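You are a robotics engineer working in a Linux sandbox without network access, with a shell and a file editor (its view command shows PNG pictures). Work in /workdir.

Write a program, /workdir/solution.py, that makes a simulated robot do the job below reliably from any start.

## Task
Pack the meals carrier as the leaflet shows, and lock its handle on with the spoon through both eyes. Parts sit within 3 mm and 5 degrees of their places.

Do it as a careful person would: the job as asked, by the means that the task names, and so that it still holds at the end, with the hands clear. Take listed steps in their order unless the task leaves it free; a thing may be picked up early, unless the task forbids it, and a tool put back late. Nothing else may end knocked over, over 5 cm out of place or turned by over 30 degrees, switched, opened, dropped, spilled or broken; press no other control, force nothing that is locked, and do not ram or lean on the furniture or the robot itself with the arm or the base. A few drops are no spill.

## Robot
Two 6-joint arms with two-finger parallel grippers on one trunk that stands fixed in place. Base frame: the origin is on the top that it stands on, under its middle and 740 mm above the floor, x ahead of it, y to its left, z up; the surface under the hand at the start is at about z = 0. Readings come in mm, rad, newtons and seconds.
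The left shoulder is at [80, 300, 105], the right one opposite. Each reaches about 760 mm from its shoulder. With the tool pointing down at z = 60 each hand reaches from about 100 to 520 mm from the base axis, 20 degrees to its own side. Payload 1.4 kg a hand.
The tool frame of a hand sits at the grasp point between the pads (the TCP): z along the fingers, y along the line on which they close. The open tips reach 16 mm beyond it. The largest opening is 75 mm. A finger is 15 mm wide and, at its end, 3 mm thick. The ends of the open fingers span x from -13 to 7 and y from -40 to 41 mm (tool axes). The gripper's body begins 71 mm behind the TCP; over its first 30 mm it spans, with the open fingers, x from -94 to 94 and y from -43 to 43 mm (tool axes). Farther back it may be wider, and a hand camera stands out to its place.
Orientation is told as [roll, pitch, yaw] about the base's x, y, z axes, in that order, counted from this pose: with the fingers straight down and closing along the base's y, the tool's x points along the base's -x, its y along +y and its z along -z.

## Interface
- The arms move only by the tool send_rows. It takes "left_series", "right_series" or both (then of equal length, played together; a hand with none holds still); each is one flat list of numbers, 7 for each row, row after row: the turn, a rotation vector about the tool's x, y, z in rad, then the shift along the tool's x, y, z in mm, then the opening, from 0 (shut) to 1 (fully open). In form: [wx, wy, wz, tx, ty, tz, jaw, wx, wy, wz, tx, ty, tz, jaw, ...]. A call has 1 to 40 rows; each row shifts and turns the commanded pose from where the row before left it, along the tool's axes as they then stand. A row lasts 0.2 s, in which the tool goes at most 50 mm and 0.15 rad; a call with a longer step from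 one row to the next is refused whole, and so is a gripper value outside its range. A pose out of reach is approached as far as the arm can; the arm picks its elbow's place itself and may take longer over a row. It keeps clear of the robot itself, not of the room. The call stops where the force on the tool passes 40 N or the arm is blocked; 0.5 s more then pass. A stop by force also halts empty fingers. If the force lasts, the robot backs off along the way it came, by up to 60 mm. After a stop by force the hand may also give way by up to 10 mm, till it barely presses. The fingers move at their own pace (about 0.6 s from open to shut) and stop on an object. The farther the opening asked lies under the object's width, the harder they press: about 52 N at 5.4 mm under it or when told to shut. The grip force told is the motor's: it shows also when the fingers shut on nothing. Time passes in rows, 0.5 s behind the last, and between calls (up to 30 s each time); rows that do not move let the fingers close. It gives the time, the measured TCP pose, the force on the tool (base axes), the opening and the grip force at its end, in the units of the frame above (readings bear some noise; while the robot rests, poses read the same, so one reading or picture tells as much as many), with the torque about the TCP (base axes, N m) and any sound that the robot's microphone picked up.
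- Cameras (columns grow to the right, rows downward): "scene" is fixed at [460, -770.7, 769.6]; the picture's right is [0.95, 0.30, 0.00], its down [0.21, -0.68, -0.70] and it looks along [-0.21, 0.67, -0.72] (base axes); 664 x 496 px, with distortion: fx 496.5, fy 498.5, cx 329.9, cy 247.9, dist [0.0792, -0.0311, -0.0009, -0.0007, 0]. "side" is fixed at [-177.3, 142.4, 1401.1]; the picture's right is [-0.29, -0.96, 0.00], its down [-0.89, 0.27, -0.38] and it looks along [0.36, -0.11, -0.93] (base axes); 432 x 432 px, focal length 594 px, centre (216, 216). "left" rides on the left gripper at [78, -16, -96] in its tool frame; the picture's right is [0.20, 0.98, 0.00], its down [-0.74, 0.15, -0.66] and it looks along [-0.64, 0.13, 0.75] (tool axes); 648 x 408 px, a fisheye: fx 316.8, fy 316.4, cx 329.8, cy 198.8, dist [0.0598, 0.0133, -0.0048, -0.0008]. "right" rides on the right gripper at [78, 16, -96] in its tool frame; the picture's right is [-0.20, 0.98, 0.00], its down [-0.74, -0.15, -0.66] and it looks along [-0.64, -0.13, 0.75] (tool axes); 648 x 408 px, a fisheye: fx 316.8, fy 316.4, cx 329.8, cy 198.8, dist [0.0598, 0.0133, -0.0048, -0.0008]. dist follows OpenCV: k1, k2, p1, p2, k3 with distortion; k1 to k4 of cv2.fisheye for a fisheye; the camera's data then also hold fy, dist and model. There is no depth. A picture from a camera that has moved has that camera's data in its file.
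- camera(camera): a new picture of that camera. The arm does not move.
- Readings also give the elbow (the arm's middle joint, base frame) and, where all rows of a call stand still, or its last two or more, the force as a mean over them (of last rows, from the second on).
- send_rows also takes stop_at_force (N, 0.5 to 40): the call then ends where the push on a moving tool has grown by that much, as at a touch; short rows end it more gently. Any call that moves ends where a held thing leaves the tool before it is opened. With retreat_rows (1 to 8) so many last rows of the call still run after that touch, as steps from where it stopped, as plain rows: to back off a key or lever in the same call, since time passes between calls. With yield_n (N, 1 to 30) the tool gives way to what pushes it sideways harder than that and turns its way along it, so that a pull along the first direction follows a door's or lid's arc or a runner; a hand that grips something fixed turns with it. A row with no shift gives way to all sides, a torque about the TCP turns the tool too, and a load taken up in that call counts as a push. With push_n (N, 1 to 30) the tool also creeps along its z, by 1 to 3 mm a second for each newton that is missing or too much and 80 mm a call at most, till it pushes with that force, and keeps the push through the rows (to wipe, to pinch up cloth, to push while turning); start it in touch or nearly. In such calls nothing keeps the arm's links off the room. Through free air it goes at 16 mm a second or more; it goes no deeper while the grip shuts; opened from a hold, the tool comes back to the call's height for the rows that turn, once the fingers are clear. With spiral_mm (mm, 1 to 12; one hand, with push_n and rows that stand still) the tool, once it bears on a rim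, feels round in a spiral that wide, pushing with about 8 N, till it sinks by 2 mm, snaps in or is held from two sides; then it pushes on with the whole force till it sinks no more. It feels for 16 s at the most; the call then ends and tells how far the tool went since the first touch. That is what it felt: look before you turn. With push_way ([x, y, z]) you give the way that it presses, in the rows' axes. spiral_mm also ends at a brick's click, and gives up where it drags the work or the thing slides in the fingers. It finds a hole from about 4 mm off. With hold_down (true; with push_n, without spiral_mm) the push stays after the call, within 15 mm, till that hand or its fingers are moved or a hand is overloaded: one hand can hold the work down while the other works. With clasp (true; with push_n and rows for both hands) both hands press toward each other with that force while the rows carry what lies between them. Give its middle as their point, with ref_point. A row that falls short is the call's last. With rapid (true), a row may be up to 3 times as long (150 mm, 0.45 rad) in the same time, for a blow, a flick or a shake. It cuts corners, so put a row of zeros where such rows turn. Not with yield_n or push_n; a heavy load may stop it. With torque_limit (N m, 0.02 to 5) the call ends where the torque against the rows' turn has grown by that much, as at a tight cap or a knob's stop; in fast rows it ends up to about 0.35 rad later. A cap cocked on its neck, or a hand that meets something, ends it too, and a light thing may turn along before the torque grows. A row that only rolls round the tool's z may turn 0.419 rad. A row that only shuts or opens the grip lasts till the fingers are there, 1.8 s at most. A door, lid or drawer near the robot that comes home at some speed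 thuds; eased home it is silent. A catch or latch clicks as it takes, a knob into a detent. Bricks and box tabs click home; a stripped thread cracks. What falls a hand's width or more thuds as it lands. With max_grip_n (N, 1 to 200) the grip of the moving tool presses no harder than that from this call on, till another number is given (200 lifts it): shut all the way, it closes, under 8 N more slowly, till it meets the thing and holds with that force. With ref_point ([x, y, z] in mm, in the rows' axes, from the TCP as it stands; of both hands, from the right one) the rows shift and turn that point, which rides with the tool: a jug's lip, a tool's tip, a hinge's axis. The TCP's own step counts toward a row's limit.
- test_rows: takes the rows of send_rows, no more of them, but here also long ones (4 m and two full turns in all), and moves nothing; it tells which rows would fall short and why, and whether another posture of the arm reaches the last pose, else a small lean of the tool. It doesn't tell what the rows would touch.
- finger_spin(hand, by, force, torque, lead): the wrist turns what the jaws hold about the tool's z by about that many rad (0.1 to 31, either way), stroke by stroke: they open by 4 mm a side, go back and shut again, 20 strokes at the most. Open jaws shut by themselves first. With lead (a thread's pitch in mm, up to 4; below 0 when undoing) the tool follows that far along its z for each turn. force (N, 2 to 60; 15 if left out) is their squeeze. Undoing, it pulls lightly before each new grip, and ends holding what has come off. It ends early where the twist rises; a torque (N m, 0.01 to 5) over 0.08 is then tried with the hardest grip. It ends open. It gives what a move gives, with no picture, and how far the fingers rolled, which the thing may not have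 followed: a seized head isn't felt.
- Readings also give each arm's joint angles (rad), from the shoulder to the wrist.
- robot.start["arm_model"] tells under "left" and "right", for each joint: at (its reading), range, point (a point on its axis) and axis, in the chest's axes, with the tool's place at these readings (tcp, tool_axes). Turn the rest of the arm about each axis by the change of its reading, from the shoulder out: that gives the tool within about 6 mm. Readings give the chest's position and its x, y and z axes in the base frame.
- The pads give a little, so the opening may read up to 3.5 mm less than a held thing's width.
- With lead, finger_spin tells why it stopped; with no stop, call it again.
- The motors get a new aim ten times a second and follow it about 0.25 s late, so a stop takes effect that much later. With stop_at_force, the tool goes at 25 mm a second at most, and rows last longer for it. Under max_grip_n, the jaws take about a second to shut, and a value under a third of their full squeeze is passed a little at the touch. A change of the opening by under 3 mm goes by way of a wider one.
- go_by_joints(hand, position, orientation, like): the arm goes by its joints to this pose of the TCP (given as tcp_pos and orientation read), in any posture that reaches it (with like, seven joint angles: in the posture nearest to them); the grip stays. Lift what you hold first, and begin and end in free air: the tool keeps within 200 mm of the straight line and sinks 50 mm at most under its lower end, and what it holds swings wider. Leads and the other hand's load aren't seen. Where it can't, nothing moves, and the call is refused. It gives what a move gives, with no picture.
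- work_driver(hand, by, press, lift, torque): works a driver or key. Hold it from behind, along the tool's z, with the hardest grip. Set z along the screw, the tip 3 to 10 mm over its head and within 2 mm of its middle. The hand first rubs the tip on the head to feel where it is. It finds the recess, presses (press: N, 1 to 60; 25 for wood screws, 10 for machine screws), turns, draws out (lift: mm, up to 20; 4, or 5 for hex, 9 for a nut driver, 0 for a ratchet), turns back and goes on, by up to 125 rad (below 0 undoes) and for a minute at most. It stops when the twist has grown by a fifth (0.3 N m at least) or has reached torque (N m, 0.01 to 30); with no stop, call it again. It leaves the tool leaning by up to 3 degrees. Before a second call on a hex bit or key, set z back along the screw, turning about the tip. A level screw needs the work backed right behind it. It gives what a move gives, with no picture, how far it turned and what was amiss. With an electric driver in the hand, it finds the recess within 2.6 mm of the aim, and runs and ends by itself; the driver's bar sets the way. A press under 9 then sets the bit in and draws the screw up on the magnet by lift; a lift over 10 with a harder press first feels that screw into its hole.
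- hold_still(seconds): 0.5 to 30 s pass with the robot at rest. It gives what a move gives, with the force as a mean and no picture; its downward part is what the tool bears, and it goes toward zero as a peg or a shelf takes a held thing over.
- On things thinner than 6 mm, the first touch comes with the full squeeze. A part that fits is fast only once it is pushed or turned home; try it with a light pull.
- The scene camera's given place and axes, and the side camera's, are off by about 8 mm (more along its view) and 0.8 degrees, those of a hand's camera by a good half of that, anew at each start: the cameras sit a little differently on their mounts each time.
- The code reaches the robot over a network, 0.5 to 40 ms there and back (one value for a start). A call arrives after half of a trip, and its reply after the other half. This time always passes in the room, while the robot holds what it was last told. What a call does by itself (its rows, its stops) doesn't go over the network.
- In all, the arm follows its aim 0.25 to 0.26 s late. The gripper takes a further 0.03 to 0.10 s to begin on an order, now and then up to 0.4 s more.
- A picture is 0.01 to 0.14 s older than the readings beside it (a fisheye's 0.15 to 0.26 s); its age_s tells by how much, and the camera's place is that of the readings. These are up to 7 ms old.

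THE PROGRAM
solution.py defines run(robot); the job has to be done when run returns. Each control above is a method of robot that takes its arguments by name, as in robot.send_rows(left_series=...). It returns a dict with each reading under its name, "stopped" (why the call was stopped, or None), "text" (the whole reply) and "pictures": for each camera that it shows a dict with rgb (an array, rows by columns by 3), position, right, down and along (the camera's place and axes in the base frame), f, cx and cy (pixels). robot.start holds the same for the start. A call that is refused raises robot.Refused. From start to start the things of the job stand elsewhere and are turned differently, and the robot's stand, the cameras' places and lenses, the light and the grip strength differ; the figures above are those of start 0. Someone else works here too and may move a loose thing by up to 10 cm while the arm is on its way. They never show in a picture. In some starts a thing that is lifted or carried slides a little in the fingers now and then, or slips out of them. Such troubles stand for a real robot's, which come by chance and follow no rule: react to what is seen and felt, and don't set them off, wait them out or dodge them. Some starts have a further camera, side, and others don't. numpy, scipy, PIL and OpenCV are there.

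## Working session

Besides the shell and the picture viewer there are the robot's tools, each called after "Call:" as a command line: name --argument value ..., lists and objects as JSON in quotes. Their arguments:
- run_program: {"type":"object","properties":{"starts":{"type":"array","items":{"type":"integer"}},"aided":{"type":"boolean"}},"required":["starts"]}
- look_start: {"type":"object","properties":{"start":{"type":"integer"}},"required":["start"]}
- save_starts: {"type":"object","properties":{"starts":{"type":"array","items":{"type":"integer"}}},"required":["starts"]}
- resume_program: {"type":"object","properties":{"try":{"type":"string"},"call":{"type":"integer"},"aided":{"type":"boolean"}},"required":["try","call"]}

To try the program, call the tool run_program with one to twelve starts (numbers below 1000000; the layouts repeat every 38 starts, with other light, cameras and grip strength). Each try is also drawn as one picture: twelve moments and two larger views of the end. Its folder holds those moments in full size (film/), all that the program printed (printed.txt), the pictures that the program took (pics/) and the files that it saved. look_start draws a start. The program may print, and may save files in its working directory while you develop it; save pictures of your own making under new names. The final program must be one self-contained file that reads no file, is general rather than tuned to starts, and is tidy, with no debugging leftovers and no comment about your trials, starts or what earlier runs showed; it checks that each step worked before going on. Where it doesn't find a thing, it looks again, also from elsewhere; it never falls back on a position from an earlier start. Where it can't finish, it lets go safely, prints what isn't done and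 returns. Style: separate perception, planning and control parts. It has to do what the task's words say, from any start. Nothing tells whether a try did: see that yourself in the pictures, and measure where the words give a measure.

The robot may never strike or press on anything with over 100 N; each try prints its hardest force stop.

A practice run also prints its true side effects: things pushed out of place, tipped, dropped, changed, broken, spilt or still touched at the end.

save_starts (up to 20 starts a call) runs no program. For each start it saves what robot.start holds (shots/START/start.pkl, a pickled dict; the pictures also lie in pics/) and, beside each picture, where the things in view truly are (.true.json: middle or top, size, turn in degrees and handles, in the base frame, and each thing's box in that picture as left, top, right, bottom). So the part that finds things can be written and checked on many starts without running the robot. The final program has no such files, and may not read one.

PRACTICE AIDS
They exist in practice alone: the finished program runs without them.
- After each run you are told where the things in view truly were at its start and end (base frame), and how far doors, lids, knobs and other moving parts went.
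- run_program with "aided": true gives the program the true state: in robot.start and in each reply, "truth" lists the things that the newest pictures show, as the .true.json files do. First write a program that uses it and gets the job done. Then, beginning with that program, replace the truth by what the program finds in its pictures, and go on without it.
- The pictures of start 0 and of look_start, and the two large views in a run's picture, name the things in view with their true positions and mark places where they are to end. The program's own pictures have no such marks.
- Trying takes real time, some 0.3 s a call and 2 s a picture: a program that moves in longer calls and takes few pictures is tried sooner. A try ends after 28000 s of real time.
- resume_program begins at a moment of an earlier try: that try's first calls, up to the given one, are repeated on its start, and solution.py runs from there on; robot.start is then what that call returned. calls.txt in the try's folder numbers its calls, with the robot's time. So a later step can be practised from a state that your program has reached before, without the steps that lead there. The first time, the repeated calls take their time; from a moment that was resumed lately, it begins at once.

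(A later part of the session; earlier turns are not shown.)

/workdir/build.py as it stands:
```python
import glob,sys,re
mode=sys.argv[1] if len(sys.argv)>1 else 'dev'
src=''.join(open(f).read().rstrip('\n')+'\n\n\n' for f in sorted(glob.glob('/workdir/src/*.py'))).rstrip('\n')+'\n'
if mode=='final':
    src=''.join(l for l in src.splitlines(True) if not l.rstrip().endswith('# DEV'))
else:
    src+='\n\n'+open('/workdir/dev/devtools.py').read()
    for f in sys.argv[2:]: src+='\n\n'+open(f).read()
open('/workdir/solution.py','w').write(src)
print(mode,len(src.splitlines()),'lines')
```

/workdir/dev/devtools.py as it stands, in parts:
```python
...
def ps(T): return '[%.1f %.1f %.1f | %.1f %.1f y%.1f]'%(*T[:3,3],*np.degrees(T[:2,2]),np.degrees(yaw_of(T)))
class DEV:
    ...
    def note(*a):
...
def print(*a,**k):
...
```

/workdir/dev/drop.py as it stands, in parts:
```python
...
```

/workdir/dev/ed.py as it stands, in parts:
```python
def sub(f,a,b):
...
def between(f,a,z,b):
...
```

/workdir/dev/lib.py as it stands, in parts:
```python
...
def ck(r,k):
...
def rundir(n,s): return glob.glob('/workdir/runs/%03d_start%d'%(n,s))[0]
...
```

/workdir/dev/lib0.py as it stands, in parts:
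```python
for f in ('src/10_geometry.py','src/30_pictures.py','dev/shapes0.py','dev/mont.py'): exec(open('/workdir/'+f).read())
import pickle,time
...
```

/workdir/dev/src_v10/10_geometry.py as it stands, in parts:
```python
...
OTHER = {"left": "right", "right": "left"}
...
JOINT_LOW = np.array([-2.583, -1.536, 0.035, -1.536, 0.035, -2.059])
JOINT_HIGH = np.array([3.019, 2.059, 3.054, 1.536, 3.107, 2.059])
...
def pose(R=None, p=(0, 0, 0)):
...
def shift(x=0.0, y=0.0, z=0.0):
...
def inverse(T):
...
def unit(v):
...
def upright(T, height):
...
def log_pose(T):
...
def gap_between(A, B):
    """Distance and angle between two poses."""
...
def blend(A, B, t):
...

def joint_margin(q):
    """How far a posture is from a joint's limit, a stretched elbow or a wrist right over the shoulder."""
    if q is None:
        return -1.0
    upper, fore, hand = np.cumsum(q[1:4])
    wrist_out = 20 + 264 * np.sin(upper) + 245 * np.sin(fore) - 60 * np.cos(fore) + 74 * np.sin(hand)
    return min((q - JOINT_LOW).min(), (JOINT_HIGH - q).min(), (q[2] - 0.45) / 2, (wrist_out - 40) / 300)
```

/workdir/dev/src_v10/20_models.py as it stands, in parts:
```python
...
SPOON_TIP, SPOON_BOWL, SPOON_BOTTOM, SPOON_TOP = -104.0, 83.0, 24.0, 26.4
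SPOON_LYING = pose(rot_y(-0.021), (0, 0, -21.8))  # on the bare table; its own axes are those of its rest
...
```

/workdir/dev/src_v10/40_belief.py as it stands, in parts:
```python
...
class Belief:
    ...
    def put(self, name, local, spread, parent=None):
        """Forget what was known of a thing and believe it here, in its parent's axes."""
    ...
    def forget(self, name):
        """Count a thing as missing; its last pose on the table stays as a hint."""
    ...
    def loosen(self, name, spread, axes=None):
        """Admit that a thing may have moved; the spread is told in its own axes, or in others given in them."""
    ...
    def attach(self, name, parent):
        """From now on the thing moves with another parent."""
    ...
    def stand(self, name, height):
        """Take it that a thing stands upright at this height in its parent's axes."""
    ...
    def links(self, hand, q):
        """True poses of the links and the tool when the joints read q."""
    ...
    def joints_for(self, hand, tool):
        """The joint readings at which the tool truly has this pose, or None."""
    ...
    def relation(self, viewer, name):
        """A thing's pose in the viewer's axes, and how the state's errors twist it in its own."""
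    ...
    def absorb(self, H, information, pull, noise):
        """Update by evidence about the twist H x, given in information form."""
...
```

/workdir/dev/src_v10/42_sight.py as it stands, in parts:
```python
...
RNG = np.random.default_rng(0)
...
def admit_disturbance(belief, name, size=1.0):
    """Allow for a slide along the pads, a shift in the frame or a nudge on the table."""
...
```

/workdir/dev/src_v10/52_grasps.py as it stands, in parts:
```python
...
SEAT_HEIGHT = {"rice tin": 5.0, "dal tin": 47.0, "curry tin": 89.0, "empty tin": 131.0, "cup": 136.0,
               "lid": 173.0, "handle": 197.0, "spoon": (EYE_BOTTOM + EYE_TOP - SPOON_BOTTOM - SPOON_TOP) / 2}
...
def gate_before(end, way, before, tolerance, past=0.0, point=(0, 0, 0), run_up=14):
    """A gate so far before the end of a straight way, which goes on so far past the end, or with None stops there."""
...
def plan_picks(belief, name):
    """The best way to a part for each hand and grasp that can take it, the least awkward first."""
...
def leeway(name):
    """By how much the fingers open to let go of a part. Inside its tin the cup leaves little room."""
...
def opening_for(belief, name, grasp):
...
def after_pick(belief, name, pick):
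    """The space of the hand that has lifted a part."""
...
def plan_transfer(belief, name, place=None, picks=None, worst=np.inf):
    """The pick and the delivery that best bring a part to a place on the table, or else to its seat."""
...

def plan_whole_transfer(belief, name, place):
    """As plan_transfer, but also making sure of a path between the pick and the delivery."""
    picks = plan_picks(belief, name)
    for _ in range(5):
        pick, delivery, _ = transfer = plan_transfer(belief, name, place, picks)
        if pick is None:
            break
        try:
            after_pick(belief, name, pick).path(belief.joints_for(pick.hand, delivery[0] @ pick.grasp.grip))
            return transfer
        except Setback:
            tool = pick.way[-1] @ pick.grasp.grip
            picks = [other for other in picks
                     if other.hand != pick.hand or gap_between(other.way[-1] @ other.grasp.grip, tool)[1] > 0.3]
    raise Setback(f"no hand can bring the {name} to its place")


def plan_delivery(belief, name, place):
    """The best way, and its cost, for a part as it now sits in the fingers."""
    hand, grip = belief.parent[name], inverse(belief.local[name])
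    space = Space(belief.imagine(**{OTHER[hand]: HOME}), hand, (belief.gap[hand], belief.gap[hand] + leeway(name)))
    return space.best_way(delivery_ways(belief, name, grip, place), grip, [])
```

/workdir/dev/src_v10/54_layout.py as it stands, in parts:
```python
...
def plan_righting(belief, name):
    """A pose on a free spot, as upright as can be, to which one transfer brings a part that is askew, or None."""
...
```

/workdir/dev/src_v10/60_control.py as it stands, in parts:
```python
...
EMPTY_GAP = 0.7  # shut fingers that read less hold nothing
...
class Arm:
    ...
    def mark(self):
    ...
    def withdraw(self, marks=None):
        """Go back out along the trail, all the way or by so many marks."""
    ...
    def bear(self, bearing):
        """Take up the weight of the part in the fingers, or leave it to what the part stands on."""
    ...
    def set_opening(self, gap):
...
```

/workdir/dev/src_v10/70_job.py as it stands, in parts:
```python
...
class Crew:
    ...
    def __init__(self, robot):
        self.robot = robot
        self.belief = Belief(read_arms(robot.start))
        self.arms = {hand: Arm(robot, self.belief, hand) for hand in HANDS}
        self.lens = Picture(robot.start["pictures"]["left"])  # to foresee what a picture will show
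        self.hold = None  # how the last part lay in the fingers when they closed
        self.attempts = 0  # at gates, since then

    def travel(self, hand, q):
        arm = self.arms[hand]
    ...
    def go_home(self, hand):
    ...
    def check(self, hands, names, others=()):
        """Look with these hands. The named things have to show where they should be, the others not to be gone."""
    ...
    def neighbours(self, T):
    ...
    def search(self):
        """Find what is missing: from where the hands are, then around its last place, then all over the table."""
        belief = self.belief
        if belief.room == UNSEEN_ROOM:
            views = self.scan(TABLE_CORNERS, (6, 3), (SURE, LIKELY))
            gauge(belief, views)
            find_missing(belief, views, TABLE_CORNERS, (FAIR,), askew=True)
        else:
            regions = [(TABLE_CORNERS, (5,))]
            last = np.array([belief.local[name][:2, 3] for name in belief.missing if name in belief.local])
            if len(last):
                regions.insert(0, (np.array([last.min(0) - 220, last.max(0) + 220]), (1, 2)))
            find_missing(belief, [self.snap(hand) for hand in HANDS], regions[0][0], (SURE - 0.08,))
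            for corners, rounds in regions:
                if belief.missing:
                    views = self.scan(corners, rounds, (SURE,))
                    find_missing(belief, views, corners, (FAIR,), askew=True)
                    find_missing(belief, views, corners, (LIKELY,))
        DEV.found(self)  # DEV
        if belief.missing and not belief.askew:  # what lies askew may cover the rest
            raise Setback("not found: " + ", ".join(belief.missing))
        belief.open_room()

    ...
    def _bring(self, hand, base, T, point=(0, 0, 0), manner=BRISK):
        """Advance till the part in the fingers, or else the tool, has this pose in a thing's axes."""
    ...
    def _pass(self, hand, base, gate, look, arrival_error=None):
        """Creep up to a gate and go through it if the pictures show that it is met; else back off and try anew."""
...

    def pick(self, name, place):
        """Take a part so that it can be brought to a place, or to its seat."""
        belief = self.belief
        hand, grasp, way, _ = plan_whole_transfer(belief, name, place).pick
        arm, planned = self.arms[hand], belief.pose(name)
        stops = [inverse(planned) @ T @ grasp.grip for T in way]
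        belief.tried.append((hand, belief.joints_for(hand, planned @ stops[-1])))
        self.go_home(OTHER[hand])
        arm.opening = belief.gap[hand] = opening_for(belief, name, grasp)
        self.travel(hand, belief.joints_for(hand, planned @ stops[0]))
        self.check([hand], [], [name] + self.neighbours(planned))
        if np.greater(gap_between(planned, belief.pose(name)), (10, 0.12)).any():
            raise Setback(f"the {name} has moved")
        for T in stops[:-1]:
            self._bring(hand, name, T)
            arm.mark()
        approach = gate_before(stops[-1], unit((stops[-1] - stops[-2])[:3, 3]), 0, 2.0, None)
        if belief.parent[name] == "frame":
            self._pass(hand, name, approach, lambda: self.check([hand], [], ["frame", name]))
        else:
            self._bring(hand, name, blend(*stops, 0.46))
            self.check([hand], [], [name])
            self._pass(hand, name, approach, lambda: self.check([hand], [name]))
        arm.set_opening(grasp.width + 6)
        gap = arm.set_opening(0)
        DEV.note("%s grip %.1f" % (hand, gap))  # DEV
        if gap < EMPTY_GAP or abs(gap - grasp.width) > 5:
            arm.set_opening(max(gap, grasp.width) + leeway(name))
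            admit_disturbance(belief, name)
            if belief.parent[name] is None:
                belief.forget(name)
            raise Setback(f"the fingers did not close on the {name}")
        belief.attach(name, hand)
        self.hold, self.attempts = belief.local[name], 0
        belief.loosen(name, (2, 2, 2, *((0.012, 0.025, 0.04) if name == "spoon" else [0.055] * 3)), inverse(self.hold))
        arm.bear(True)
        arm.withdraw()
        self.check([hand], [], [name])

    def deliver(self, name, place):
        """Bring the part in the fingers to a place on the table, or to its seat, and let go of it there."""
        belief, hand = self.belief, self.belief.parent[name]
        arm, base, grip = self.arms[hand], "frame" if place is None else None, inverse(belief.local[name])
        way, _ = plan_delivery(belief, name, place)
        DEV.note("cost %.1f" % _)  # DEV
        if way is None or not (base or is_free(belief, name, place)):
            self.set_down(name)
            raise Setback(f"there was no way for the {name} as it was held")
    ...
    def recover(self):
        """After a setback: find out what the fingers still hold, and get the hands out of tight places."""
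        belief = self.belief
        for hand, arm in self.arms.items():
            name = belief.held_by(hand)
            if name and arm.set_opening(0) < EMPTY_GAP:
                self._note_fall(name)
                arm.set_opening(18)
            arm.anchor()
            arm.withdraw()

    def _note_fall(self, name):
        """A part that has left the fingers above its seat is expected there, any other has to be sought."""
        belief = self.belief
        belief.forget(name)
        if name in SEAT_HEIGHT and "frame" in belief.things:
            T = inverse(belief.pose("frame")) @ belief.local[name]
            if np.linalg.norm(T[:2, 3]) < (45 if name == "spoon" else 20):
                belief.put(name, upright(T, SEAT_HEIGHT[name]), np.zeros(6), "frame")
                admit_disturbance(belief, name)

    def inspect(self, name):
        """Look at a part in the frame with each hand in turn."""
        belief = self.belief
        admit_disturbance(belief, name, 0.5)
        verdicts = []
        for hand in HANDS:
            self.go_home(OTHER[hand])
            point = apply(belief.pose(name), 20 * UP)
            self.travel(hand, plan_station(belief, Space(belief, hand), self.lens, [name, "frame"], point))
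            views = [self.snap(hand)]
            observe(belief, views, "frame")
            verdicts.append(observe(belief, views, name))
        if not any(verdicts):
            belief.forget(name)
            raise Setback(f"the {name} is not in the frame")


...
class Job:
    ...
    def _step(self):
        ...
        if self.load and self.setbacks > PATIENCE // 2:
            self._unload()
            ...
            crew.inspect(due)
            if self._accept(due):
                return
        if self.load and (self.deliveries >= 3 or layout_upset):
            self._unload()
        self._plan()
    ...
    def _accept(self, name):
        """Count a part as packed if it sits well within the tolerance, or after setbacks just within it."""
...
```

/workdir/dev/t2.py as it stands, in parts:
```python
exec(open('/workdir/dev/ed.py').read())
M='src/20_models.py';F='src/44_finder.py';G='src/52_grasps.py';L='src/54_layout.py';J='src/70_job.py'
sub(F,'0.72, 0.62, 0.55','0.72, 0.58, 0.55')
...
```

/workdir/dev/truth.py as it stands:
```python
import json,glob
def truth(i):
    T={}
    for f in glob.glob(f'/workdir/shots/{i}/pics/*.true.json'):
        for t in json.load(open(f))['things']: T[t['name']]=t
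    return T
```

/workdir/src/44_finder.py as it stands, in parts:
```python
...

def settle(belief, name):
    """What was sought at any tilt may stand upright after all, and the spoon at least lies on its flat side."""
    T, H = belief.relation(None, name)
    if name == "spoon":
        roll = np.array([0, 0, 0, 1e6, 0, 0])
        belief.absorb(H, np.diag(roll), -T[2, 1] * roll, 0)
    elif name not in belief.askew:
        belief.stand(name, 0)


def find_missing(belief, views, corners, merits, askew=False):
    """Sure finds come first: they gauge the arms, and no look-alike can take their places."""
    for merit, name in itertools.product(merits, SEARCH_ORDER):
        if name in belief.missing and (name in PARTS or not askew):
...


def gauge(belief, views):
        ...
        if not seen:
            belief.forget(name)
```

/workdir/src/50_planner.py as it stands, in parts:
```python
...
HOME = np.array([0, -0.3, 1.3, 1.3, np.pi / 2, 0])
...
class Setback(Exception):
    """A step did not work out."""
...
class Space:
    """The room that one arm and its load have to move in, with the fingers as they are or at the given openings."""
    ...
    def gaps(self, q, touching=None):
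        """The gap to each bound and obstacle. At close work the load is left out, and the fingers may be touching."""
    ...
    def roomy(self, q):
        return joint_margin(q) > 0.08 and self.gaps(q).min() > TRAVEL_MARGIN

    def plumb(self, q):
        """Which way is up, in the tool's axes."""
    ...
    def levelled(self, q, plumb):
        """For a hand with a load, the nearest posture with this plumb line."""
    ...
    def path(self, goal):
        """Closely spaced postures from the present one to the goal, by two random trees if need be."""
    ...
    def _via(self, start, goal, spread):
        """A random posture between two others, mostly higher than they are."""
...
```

```bash
cd /workdir && export OMP_NUM_THREADS=1 OPENBLAS_NUM_THREADS=1 && python - <<'E'
exec(open('dev/ed.py').read())
between('src/10_geometry.py','def joint_margin(q):',None,'''def wrist_reach(q):
    """How far the wrist is from the axis on which the arm swings. Near that axis the arm follows its aim badly."""
    upper, fore, hand = np.cumsum(q[1:4])
    return 20 + 264 * np.sin(upper) + 245 * np.sin(fore) - 60 * np.cos(fore) + 74 * np.sin(hand)


def joint_margin(q):
    """How far a posture is from a joint's limit, a stretched elbow or a wrist right over the shoulder."""
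    if q is None:
        return -1.0
    return min((q - JOINT_LOW).min(), (JOINT_HIGH - q).min(), (q[2] - 0.45) / 2, (wrist_reach(q) - 40) / 300)
''')
sub('src/50_planner.py','return joint_margin(q) > 0.08 and self.gaps','return joint_margin(q) > 0.08 and wrist_reach(q) > 100 and self.gaps')
between('src/44_finder.py','def settle(','def find_missing','''def settle(belief, name):
    """What was sought at any tilt may stand or lie flat after all. The spoon is never on its edge."""
    T, H = belief.relation(None, name)
    if name == "spoon":
        offset = log_pose(inverse(T) @ upright(T @ shift(z=SPOON_TOP), 0) @ SPOON_LYING)
        flat = abs(offset[2]) < 4 and abs(offset[4]) < 0.04
        information = np.diag([0, 0, 1e2 * flat, 1e6, 1e6 * flat, 0])
        belief.absorb(H, information, information @ offset, 0)
    elif name not in belief.askew:
        belief.stand(name, 0)


''')
between('src/52_grasps.py','def plan_whole_transfer','def plan_delivery','''def plan_pick(belief, name, place):
    """The pick of the best transfer that also has a path on to its delivery, or None."""
    picks = plan_picks(belief, name)
    for _ in range(5):
        pick, delivery, _ = plan_transfer(belief, name, place, picks)
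        with contextlib.suppress(NoPath):
            if pick:
                after_pick(belief, name, pick).path(belief.joints_for(pick.hand, delivery[0] @ pick.grasp.grip))
            return pick
        tool = pick.way[-1] @ pick.grasp.grip
        picks = [other for other in picks
                 if other.hand != pick.hand or gap_between(other.way[-1] @ other.grasp.grip, tool)[1] > 0.3]
    return None


''')
between('src/70_job.py','    def pick(self, name, place):','    def deliver(','''    def pick(self, name, place):
        """Take a part so that it can be brought to a place, or to its seat."""
        belief, pick = self.belief, plan_pick(self.belief, name, place)
        if pick is None:
            belief.forget(name)
            raise Setback(f"no hand can bring the {name} to its place")
        hand, grasp, arm, planned = pick.hand, pick.grasp, self.arms[pick.hand], belief.pose(name)
        stops = [inverse(planned) @ T @ grasp.grip for T in pick.way]

        def look(names, others=()):
            self.check([hand], names, others)
            if np.greater(gap_between(planned, belief.pose(name)), (20, 0.2) if arm.trail else (10, 0.12)).any():
                raise Setback(f"the {name} has moved")

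        belief.tried.append((hand, belief.joints_for(hand, planned @ stops[-1])))
        self.go_home(OTHER[hand])
        arm.opening = belief.gap[hand] = opening_for(belief, name, grasp)
        self.travel(hand, belief.joints_for(hand, planned @ stops[0]))
        look([], [name] + self.neighbours(planned))
        for T in stops[:-1]:
            self._bring(hand, name, T)
            arm.mark()
        approach = gate_before(stops[-1], unit((stops[-1] - stops[-2])[:3, 3]), 0, 2.0, None)
        if belief.parent[name] == "frame":
            self._pass(hand, name, approach, lambda: look([], ["frame", name]))
        else:
            self._bring(hand, name, blend(*stops, 0.46))
            look([], [name])
            self._pass(hand, name, approach, lambda: look([name]))
        self._grip(hand, name, grasp.width)
        arm.withdraw()
        self.check([hand], [], [name])

    def _grip(self, hand, name, width):
        belief, arm = self.belief, self.arms[hand]
        arm.set_opening(width + 6)
        gap = arm.set_opening(0)
        DEV.note("%s grip %.1f" % (hand, gap))  # DEV
        if gap < EMPTY_GAP or abs(gap - width) > 5:
            belief.forget(name)
            arm.set_opening(max(gap, width) + leeway(name))
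            raise Setback(f"the fingers did not close on the {name}")
        belief.attach(name, hand)
        self.hold, self.attempts = belief.local[name], 0
        self.fallen.discard(name)
        belief.loosen(name, (2, 2, 2, *((0.012, 0.025, 0.04) if name == "spoon" else [0.055] * 3)), inverse(self.hold))
        arm.bear(True)

''')
sub('src/70_job.py','''        self.attempts = 0  # at gates, since then
''','''        self.attempts = 0  # at gates, since then
        self.fallen = set()  # the parts that have slipped out and have not been taken up again
''')
sub('src/70_job.py','''                self._note_fall(name)
''','''                belief.forget(name)
                self.fallen.add(name)
                self._suspect_seat(name)
''')
between('src/70_job.py','    def _note_fall','    def inspect','''    def _suspect_seat(self, name):
        """Expect a missing part in its seat, if it was last there or above it."""
        belief = self.belief
        if name in SEAT_HEIGHT and name in belief.local and "frame" in belief.things:
            T = inverse(belief.pose("frame")) @ belief.local[name]
            if np.linalg.norm(T[:2, 3]) < (45 if name == "spoon" else 20):
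                belief.put(name, upright(T, SEAT_HEIGHT[name]), np.zeros(6), "frame")
                admit_disturbance(belief, name)

''')
sub('src/70_job.py','''        if belief.missing and not belief.askew:  # what lies askew may cover the rest
            raise Setback("not found: " + ", ".join(belief.missing))
''','''        lost = belief.missing
        if lost and not belief.askew:  # what lies askew may cover the rest
            for name in lost:
                self._suspect_seat(name)
            raise Setback("not found on the table: " + ", ".join(lost))
''')
sub('src/70_job.py','''            if self._accept(due):
                return
''','''            set_anew = due in crew.fallen and due != "spoon"  # in its eyes the spoon has no room to fall
            if not set_anew and self._accept(due):
                return
''')
E
grep -n "plan_whole_transfer" -r src dev/*.py; cat > dev/t.py <<'E'
exec(open('/workdir/dev/lib.py').read())
r=rundir(27,168);b=ck(r,12);n='handle'
print(ps(b.pose(n)),b.askew)
spot=plan_righting(b,n);print(ps(spot))
picks=plan_picks(b,n);print(len(picks))
p,d,c=plan_transfer(b,n,spot,picks)
sp=after_pick(b,n,p);q0=sp.belief.joints[p.hand];q1=b.joints_for(p.hand,d[0]@p.grasp.grip)
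print(q0,q1,sp.gaps(q0),sp.gaps(q1),sp.plumb(q0),sp.plumb(q1))
for t in np.linspace(0,1,15):
    q=sp.levelled(q0+t*(q1-q0),sp.plumb(q0)+t*(sp.plumb(q1)-sp.plumb(q0)))
    print('%.2f'%t,q,joint_margin(q).round(2),sp.gaps(q).min().round(),sp.gaps(q).argmin(),'plain',sp.gaps(q0+t*(q1-q0)).min().round())
E
python dev/t.py
```

```text
dev/cuptest.py:8:        tr=plan_whole_transfer(b,'cup',sp);print(tr.cost,tr.pick.hand,[b.joints_for(tr.pick.hand,T@tr.pick.grasp.grip) for T in (tr.pick.way[-1],tr.delivery[-1])])
dev/righttest.py:7:    try: tr=plan_whole_transfer(b,name,sp)
dev/t2.py:99:between(G,'def plan_transfer','def plan_whole_transfer','''def plan_transfer(belief, name, place=None, picks=None, worst=np.inf):
[185.5 562.2 36.4 | -50.5 -26.3 y-64.9] ['handle']
[360.0 620.0 0.0 | 0.0 0.0 y-34.9]
68
[-1.93  0.02  2.11  1.31  0.92  1.7 ] [-0.74 -0.07  2.2  -0.01  1.78  0.13] [ 15.31 709.43 153.45 552.78  40.    40.    40.    40.    40.    40.    40.    40.    40.    40.    40.    40.    40.   503.97 102.77] [ 28.   686.13 118.62 311.29  40.    40.    40.    40.    40.    40.    40.    40.    40.    40.    40.    40.    40.   481.61 168.12] [ 0.57  0.34 -0.75] [-0.87 -0.   -0.5 ]
0.00 [-1.93  0.02  2.11  1.31  0.92  1.7 ] 0.23 15.0 0 plain 15.0
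0.07 [-1.83  0.12  2.    1.36  1.02  1.62] 0.18 1.0 0 plain 2.0
0.14 [-1.72  0.22  1.89  1.41  1.13  1.56] 0.12 -14.0 0 plain -10.0
0.21 [-1.59  0.31  1.77  1.46  1.27  1.49] 0.08 -27.0 0 plain -23.0
0.29 [-1.46  0.39  1.65  1.49  1.42  1.43] 0.04 -39.0 0 plain -34.0
0.36 [-1.32  0.44  1.56  1.49  1.59  1.35] 0.04 -49.0 0 plain -44.0
0.43 [-1.18  0.44  1.53  1.44  1.76  1.25] 0.1 -56.0 0 plain -57.0
0.50 [-1.05  0.39  1.58  1.31  1.92  1.11] 0.23 -59.0 0 plain -64.0
0.57 [-0.95  0.3   1.71  1.1   2.03  0.94] 0.44 -58.0 0 plain -67.0
0.64 [-0.88  0.19  1.86  0.83  2.09  0.72] 0.7 -52.0 0 plain -64.0
0.71 [-0.83  0.09  2.01  0.57  2.08  0.52] 0.78 -42.0 0 plain -55.0
0.79 [-0.8   0.01  2.12  0.34  2.01  0.35] 0.83 -28.0 0 plain -41.0
0.86 [-0.78 -0.03  2.18  0.18  1.93  0.24] 0.86 -12.0 0 plain -22.0
0.93 [-0.76 -0.05  2.2   0.06  1.84  0.17] 0.85 7.0 0 plain 1.0
1.00 [-0.74 -0.07  2.2  -0.01  1.78  0.13] 0.85 28.0 0 plain 28.0
```

```bash
cd /workdir && export OMP_NUM_THREADS=1 OPENBLAS_NUM_THREADS=1 && python - <<'E'
exec(open('dev/ed.py').read())
between('src/50_planner.py','    def _via(','    def _shortened','''    def _via(self, start, goal, spread):
        """A random posture between two others, mostly higher than they are."""
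        t = RNG.uniform(0.5 - spread / 2, 0.5 + spread / 2)
        q = start + t * (goal - start) + spread * RNG.normal(size=6) * (0.35, 0.3, 0.3, 0.2, 0.2, 0.7)
        if self.load is None:
            q[1:5] += RNG.uniform(0, spread) * (HOME - q)[1:5]
            return q
        raised = shift(z=RNG.uniform(0, 150 * spread)) @ self.belief.links(self.hand, q)[-1]
        q = self.belief.joints_for(self.hand, raised)
        return None if q is None else self.levelled(q, (1 - t) * self.plumb(start) + t * self.plumb(goal))

''')
E
cat > dev/t.py <<'E'
exec(open('/workdir/dev/lib.py').read())
r=rundir(27,168);b=ck(r,12);n='handle'
spot=plan_righting(b,n);print(ps(spot))
for i in range(4):
    t=time.time();p=plan_pick(b,n,spot);print(p and (p.hand,p.cost),time.time()-t)
E
python dev/t.py; sed -i 's/plan_whole_transfer/plan_pick/' dev/righttest.py; cat dev/righttest.py; awk 'length>120 && !/# DEV$/' src/*.py
```

```text
[360.0 620.0 0.0 | 0.0 0.0 y-34.9]
None 3.470416784286499
None 3.5689504146575928
None 3.3714101314544678
None 3.5365636348724365
exec(open('/workdir/dev/lib.py').read())
print({n:len(g) for n,g in FALLEN_GRASPS.items()})
def tryit(b,name,label):
    b.joints={h:HOME for h in HANDS};b.tried=[]
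    t=time.time();P=plan_picks(b,name);t1=time.time();sp=plan_righting(b,name);t2=time.time()
    if sp is None: print(label,'picks',len(P),'NO PLAN %.0fs'%(t2-t));return
    try: tr=plan_pick(b,name,sp)
    except Setback as e: print(label,e);return
    sc=after_pick(b,name,tr.pick).belief;sc.gap[tr.pick.hand]=tr.pick.grasp.width;t3=time.time();w=plan_parking(sc,name)
    print(label,'picks',len(P),'spot',ps(sp),'tilt %.2f'%tilt_of(sp),'cost %.1f/%.1f'%(tr.pick.cost,tr.cost),tr.pick.hand,'w',tr.pick.grasp.width,apply(tr.pick.grasp.grip,PAD_MIDDLE).round(),'tool tilt',[int(180-np.degrees(tilt_of(T@tr.pick.grasp.grip))) for T in (tr.pick.way[-1],tr.delivery[-1])],'park %.2f'%tilt_of(w[-1]) if w else None,'t %.0f %.0f %.0f %.0f'%(t1-t,t2-t1,t3-t2,time.time()-t3),flush=True)
if __name__=='__main__':
  for key in sys.argv[1:]:
    B,name=pickle.load(open('dev/fall_%s.pkl'%key,'rb')) if key[0]!='1' else (pickle.load(open('dev/askew%s.pkl'%key,'rb')),{'107':'frame','132':'empty tin'}[key])
    b=Belief({h:(HOME,75.) for h in HANDS});b.__dict__.update(B,room=Room(*B['room']));b.open_room();tryit(b,name,key)
```

```bash
cd /workdir && export OMP_NUM_THREADS=1 OPENBLAS_NUM_THREADS=1 && cat > dev/t.py <<'E'
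exec(open('/workdir/dev/lib.py').read())
r=rundir(27,168);b=ck(r,12);n='handle'
spot=plan_righting(b,n);picks=plan_picks(b,n)
p,d,c=plan_transfer(b,n,spot,picks)
sp=after_pick(b,n,p);q0=sp.belief.joints[p.hand];q1=b.joints_for(p.hand,d[0]@p.grasp.grip)
for q in (q0,q1):
  T=b.links('left',q)[-1];print(ps(T))
  for z in (20,40,60,80,120):
    x=b.joints_for('left',shift(z=z)@T);print(z,x,joint_margin(x).round(2),sp.gaps(x).min().round())
A,B=[b.links('left',q)[-1] for q in (q0,q1)]
for t in np.linspace(0,1,9):
    x=b.joints_for('left',shift(z=25)@blend(A,B,t));print(t,x,joint_margin(x).round(2),sp.gaps(x).min().round())
G=[];_g=Space._grow
def grow(s,tree,target,free):
    o=_g(s,tree,target,free);G.append((id(tree),len(tree),o[1]));return o
Space._grow=grow
try: print(len(sp.path(q1)))
except NoPath: print(traceback.format_exc()[-400:])
print(len(G),G[-4:])
E
python dev/t.py
```

```text
[105.0 556.7 116.5 | 37.9 0.5 y39.6]
20 [-1.93  0.    2.05  1.39  0.92  1.7 ] 0.15 35.0
40 [-1.93 -0.02  1.98  1.47  0.92  1.7 ] 0.06 40.0
60 [-1.93 -0.02  1.91  1.55  0.92  1.7 ] -0.01 40.0
80 [-1.93 -0.03  1.83  1.63  0.91  1.7 ] -0.09 40.0
120 [-1.93 -0.02  1.66  1.79  0.91  1.7 ] -0.25 40.0
[350.5 606.3 130.4 | 28.4 40.7 y-124.9]
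20 [-0.74 -0.09  2.14  0.08  1.78  0.13] 0.84 40.0
40 [-0.74 -0.1   2.07  0.16  1.78  0.13] 0.81 40.0
60 [-0.74 -0.11  2.    0.24  1.78  0.13] 0.77 40.0
80 [-0.74 -0.11  1.92  0.32  1.78  0.13] 0.74 40.0
120 [-0.73 -0.1   1.75  0.48  1.78  0.14] 0.65 40.0
0.0 [-1.93 -0.    2.03  1.41  0.92  1.7 ] 0.13 40.0
0.125 [-1.76 -0.07  2.02  1.26  1.01  1.62] 0.27 38.0
0.25 [-1.57 -0.12  2.01  1.12  1.13  1.52] 0.42 34.0
0.375 [-1.39 -0.16  2.    0.98  1.27  1.4 ] 0.56 26.0
0.5 [-1.22 -0.18  2.    0.84  1.43  1.24] 0.7 15.0
0.625 [-1.06 -0.18  2.02  0.69  1.58  1.03] 0.76 12.0
0.75 [-0.93 -0.16  2.04  0.51  1.7   0.77] 0.8 18.0
0.875 [-0.82 -0.14  2.08  0.31  1.77  0.47] 0.82 32.0
1.0 [-0.74 -0.09  2.12  0.1   1.78  0.13] 0.84 40.0
Traceback (most recent call last):
  File "/workdir/dev/t.py", line 17, in <module>
    try: print(len(sp.path(q1)))
                   ~~~~~~~^^^^
  File "/workdir/src/50_planner.py", line 140, in path
    raise NoPath(f"no free path for the {self.hand} arm")
NoPath: no free path for the left arm

1106 [(139718599471360, 435, True), (139718599471424, 58, False), (139718599471360, 436, True), (139718599471424, 58, False)]
```

```bash
cd /workdir && export OMP_NUM_THREADS=1 OPENBLAS_NUM_THREADS=1 && python - <<'E'
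exec(open('dev/ed.py').read())
between('src/50_planner.py','    def _via(','    def _shortened','''    def _via(self, start, goal, spread):
        """A random posture between two others, mostly higher. A load is kept level unless it has to be turned over."""
        q = start + RNG.uniform(0.5 - spread / 2, 0.5 + spread / 2) * (goal - start)
        q = q + spread * RNG.normal(size=6) * (0.35, 0.3, 0.3, 0.2, 0.2, 0.7)
        if self.load is None or self.plumb(start) @ self.plumb(goal) < 0.9:
            q[1:5] += RNG.uniform(0, spread) * (HOME - q)[1:5]
            return q
        raised = shift(z=RNG.uniform(0, 150 * spread)) @ self.belief.links(self.hand, q)[-1]
        q = self.belief.joints_for(self.hand, raised)
        return None if q is None else self.levelled(q, self.plumb(goal))

''')
s=open('dev/righttest.py').read()
s=s.replace('''    try: tr=plan_pick(b,name,sp)
    except Setback as e: print(label,e);return
''','''    p=plan_pick(b,name,sp)
    if p is None: print(label,'NO PATH');return
    tr=plan_transfer(b,name,sp,[p])
''');open('dev/righttest.py','w').write(s)
E
cat > dev/t.py <<'E'
exec(open('/workdir/dev/lib.py').read())
r=rundir(27,168);b=ck(r,12);n='handle'
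spot=plan_righting(b,n);print(ps(spot))
for i in range(4):
    t=time.time();p=plan_pick(b,n,spot);print(p and (p.hand,p.cost),time.time()-t)
E
python dev/t.py; python dev/righttest.py h1 c1 c2 f2 107 132 | cut -c1-200
```

```text
[360.0 620.0 0.0 | 0.0 0.0 y-34.9]
('left', np.float64(2.5988727732087544)) 0.453402042388916
('left', np.float64(2.5988727732087544)) 0.5176863670349121
('left', np.float64(2.5988727732087544)) 0.4945511817932129
('left', np.float64(2.5988727732087544)) 0.5043036937713623
{'rice tin': 12, 'dal tin': 12, 'curry tin': 12, 'empty tin': 12, 'frame': 92, 'cup': 72, 'lid': 17, 'handle': 219}
h1 picks 16 spot [360.6 -105.3 28.5 | -2.3 43.0 y-176.9] tilt 0.85 cost 3.4/7.0 right w 3 [40.  8.  2.] tool tilt [41, 45] park 0.85 t 0 4 0 1
c1 picks 9 spot [225.5 -86.8 15.0 | 42.7 5.2 y6.9] tilt 0.85 cost 2.4/2.9 left w 44.5 [ 0.  0. 14.] tool tilt [9, 41] park 0.85 t 0 5 1 1
c2 picks 35 spot [284.8 -18.4 30.3 | -43.5 -33.8 y37.8] tilt 1.85 cost 1.4/1.9 left w 44.5 [0. 0. 6.] tool tilt [39, 34] park 1.85 t 1 15 1 1
f2 picks 27 spot [225.0 770.0 0.0 | 0.0 0.0 y125.2] tilt 0.00 cost 1.5/1.5 left w 3 [ 59.   0. 155.] tool tilt [8, 99] park 0.00 t 0 1 1 1
107 picks 18 spot [285.0 140.0 0.0 | 0.0 0.0 y-107.3] tilt 0.00 cost 6.5/6.6 right w 20 [ 59.   0. 200.] tool tilt [78, 40] park 0.00 t 0 1 0 1
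132 picks 24 spot [360.0 -260.6 0.0 | 0.0 0.0 y142.2] tilt 0.00 cost 0.5/0.5 right w 3 [ 0. 51. 42.] tool tilt [14, 28] park 0.00 t 0 1 1 0
```

```bash
cd /workdir && cp -r src dev/src_v11 && python build.py final && python dev/unused.py; python build.py dev dev/drop.py
```

```text
final 2602 lines
unused ['run']
dev 2735 lines
```

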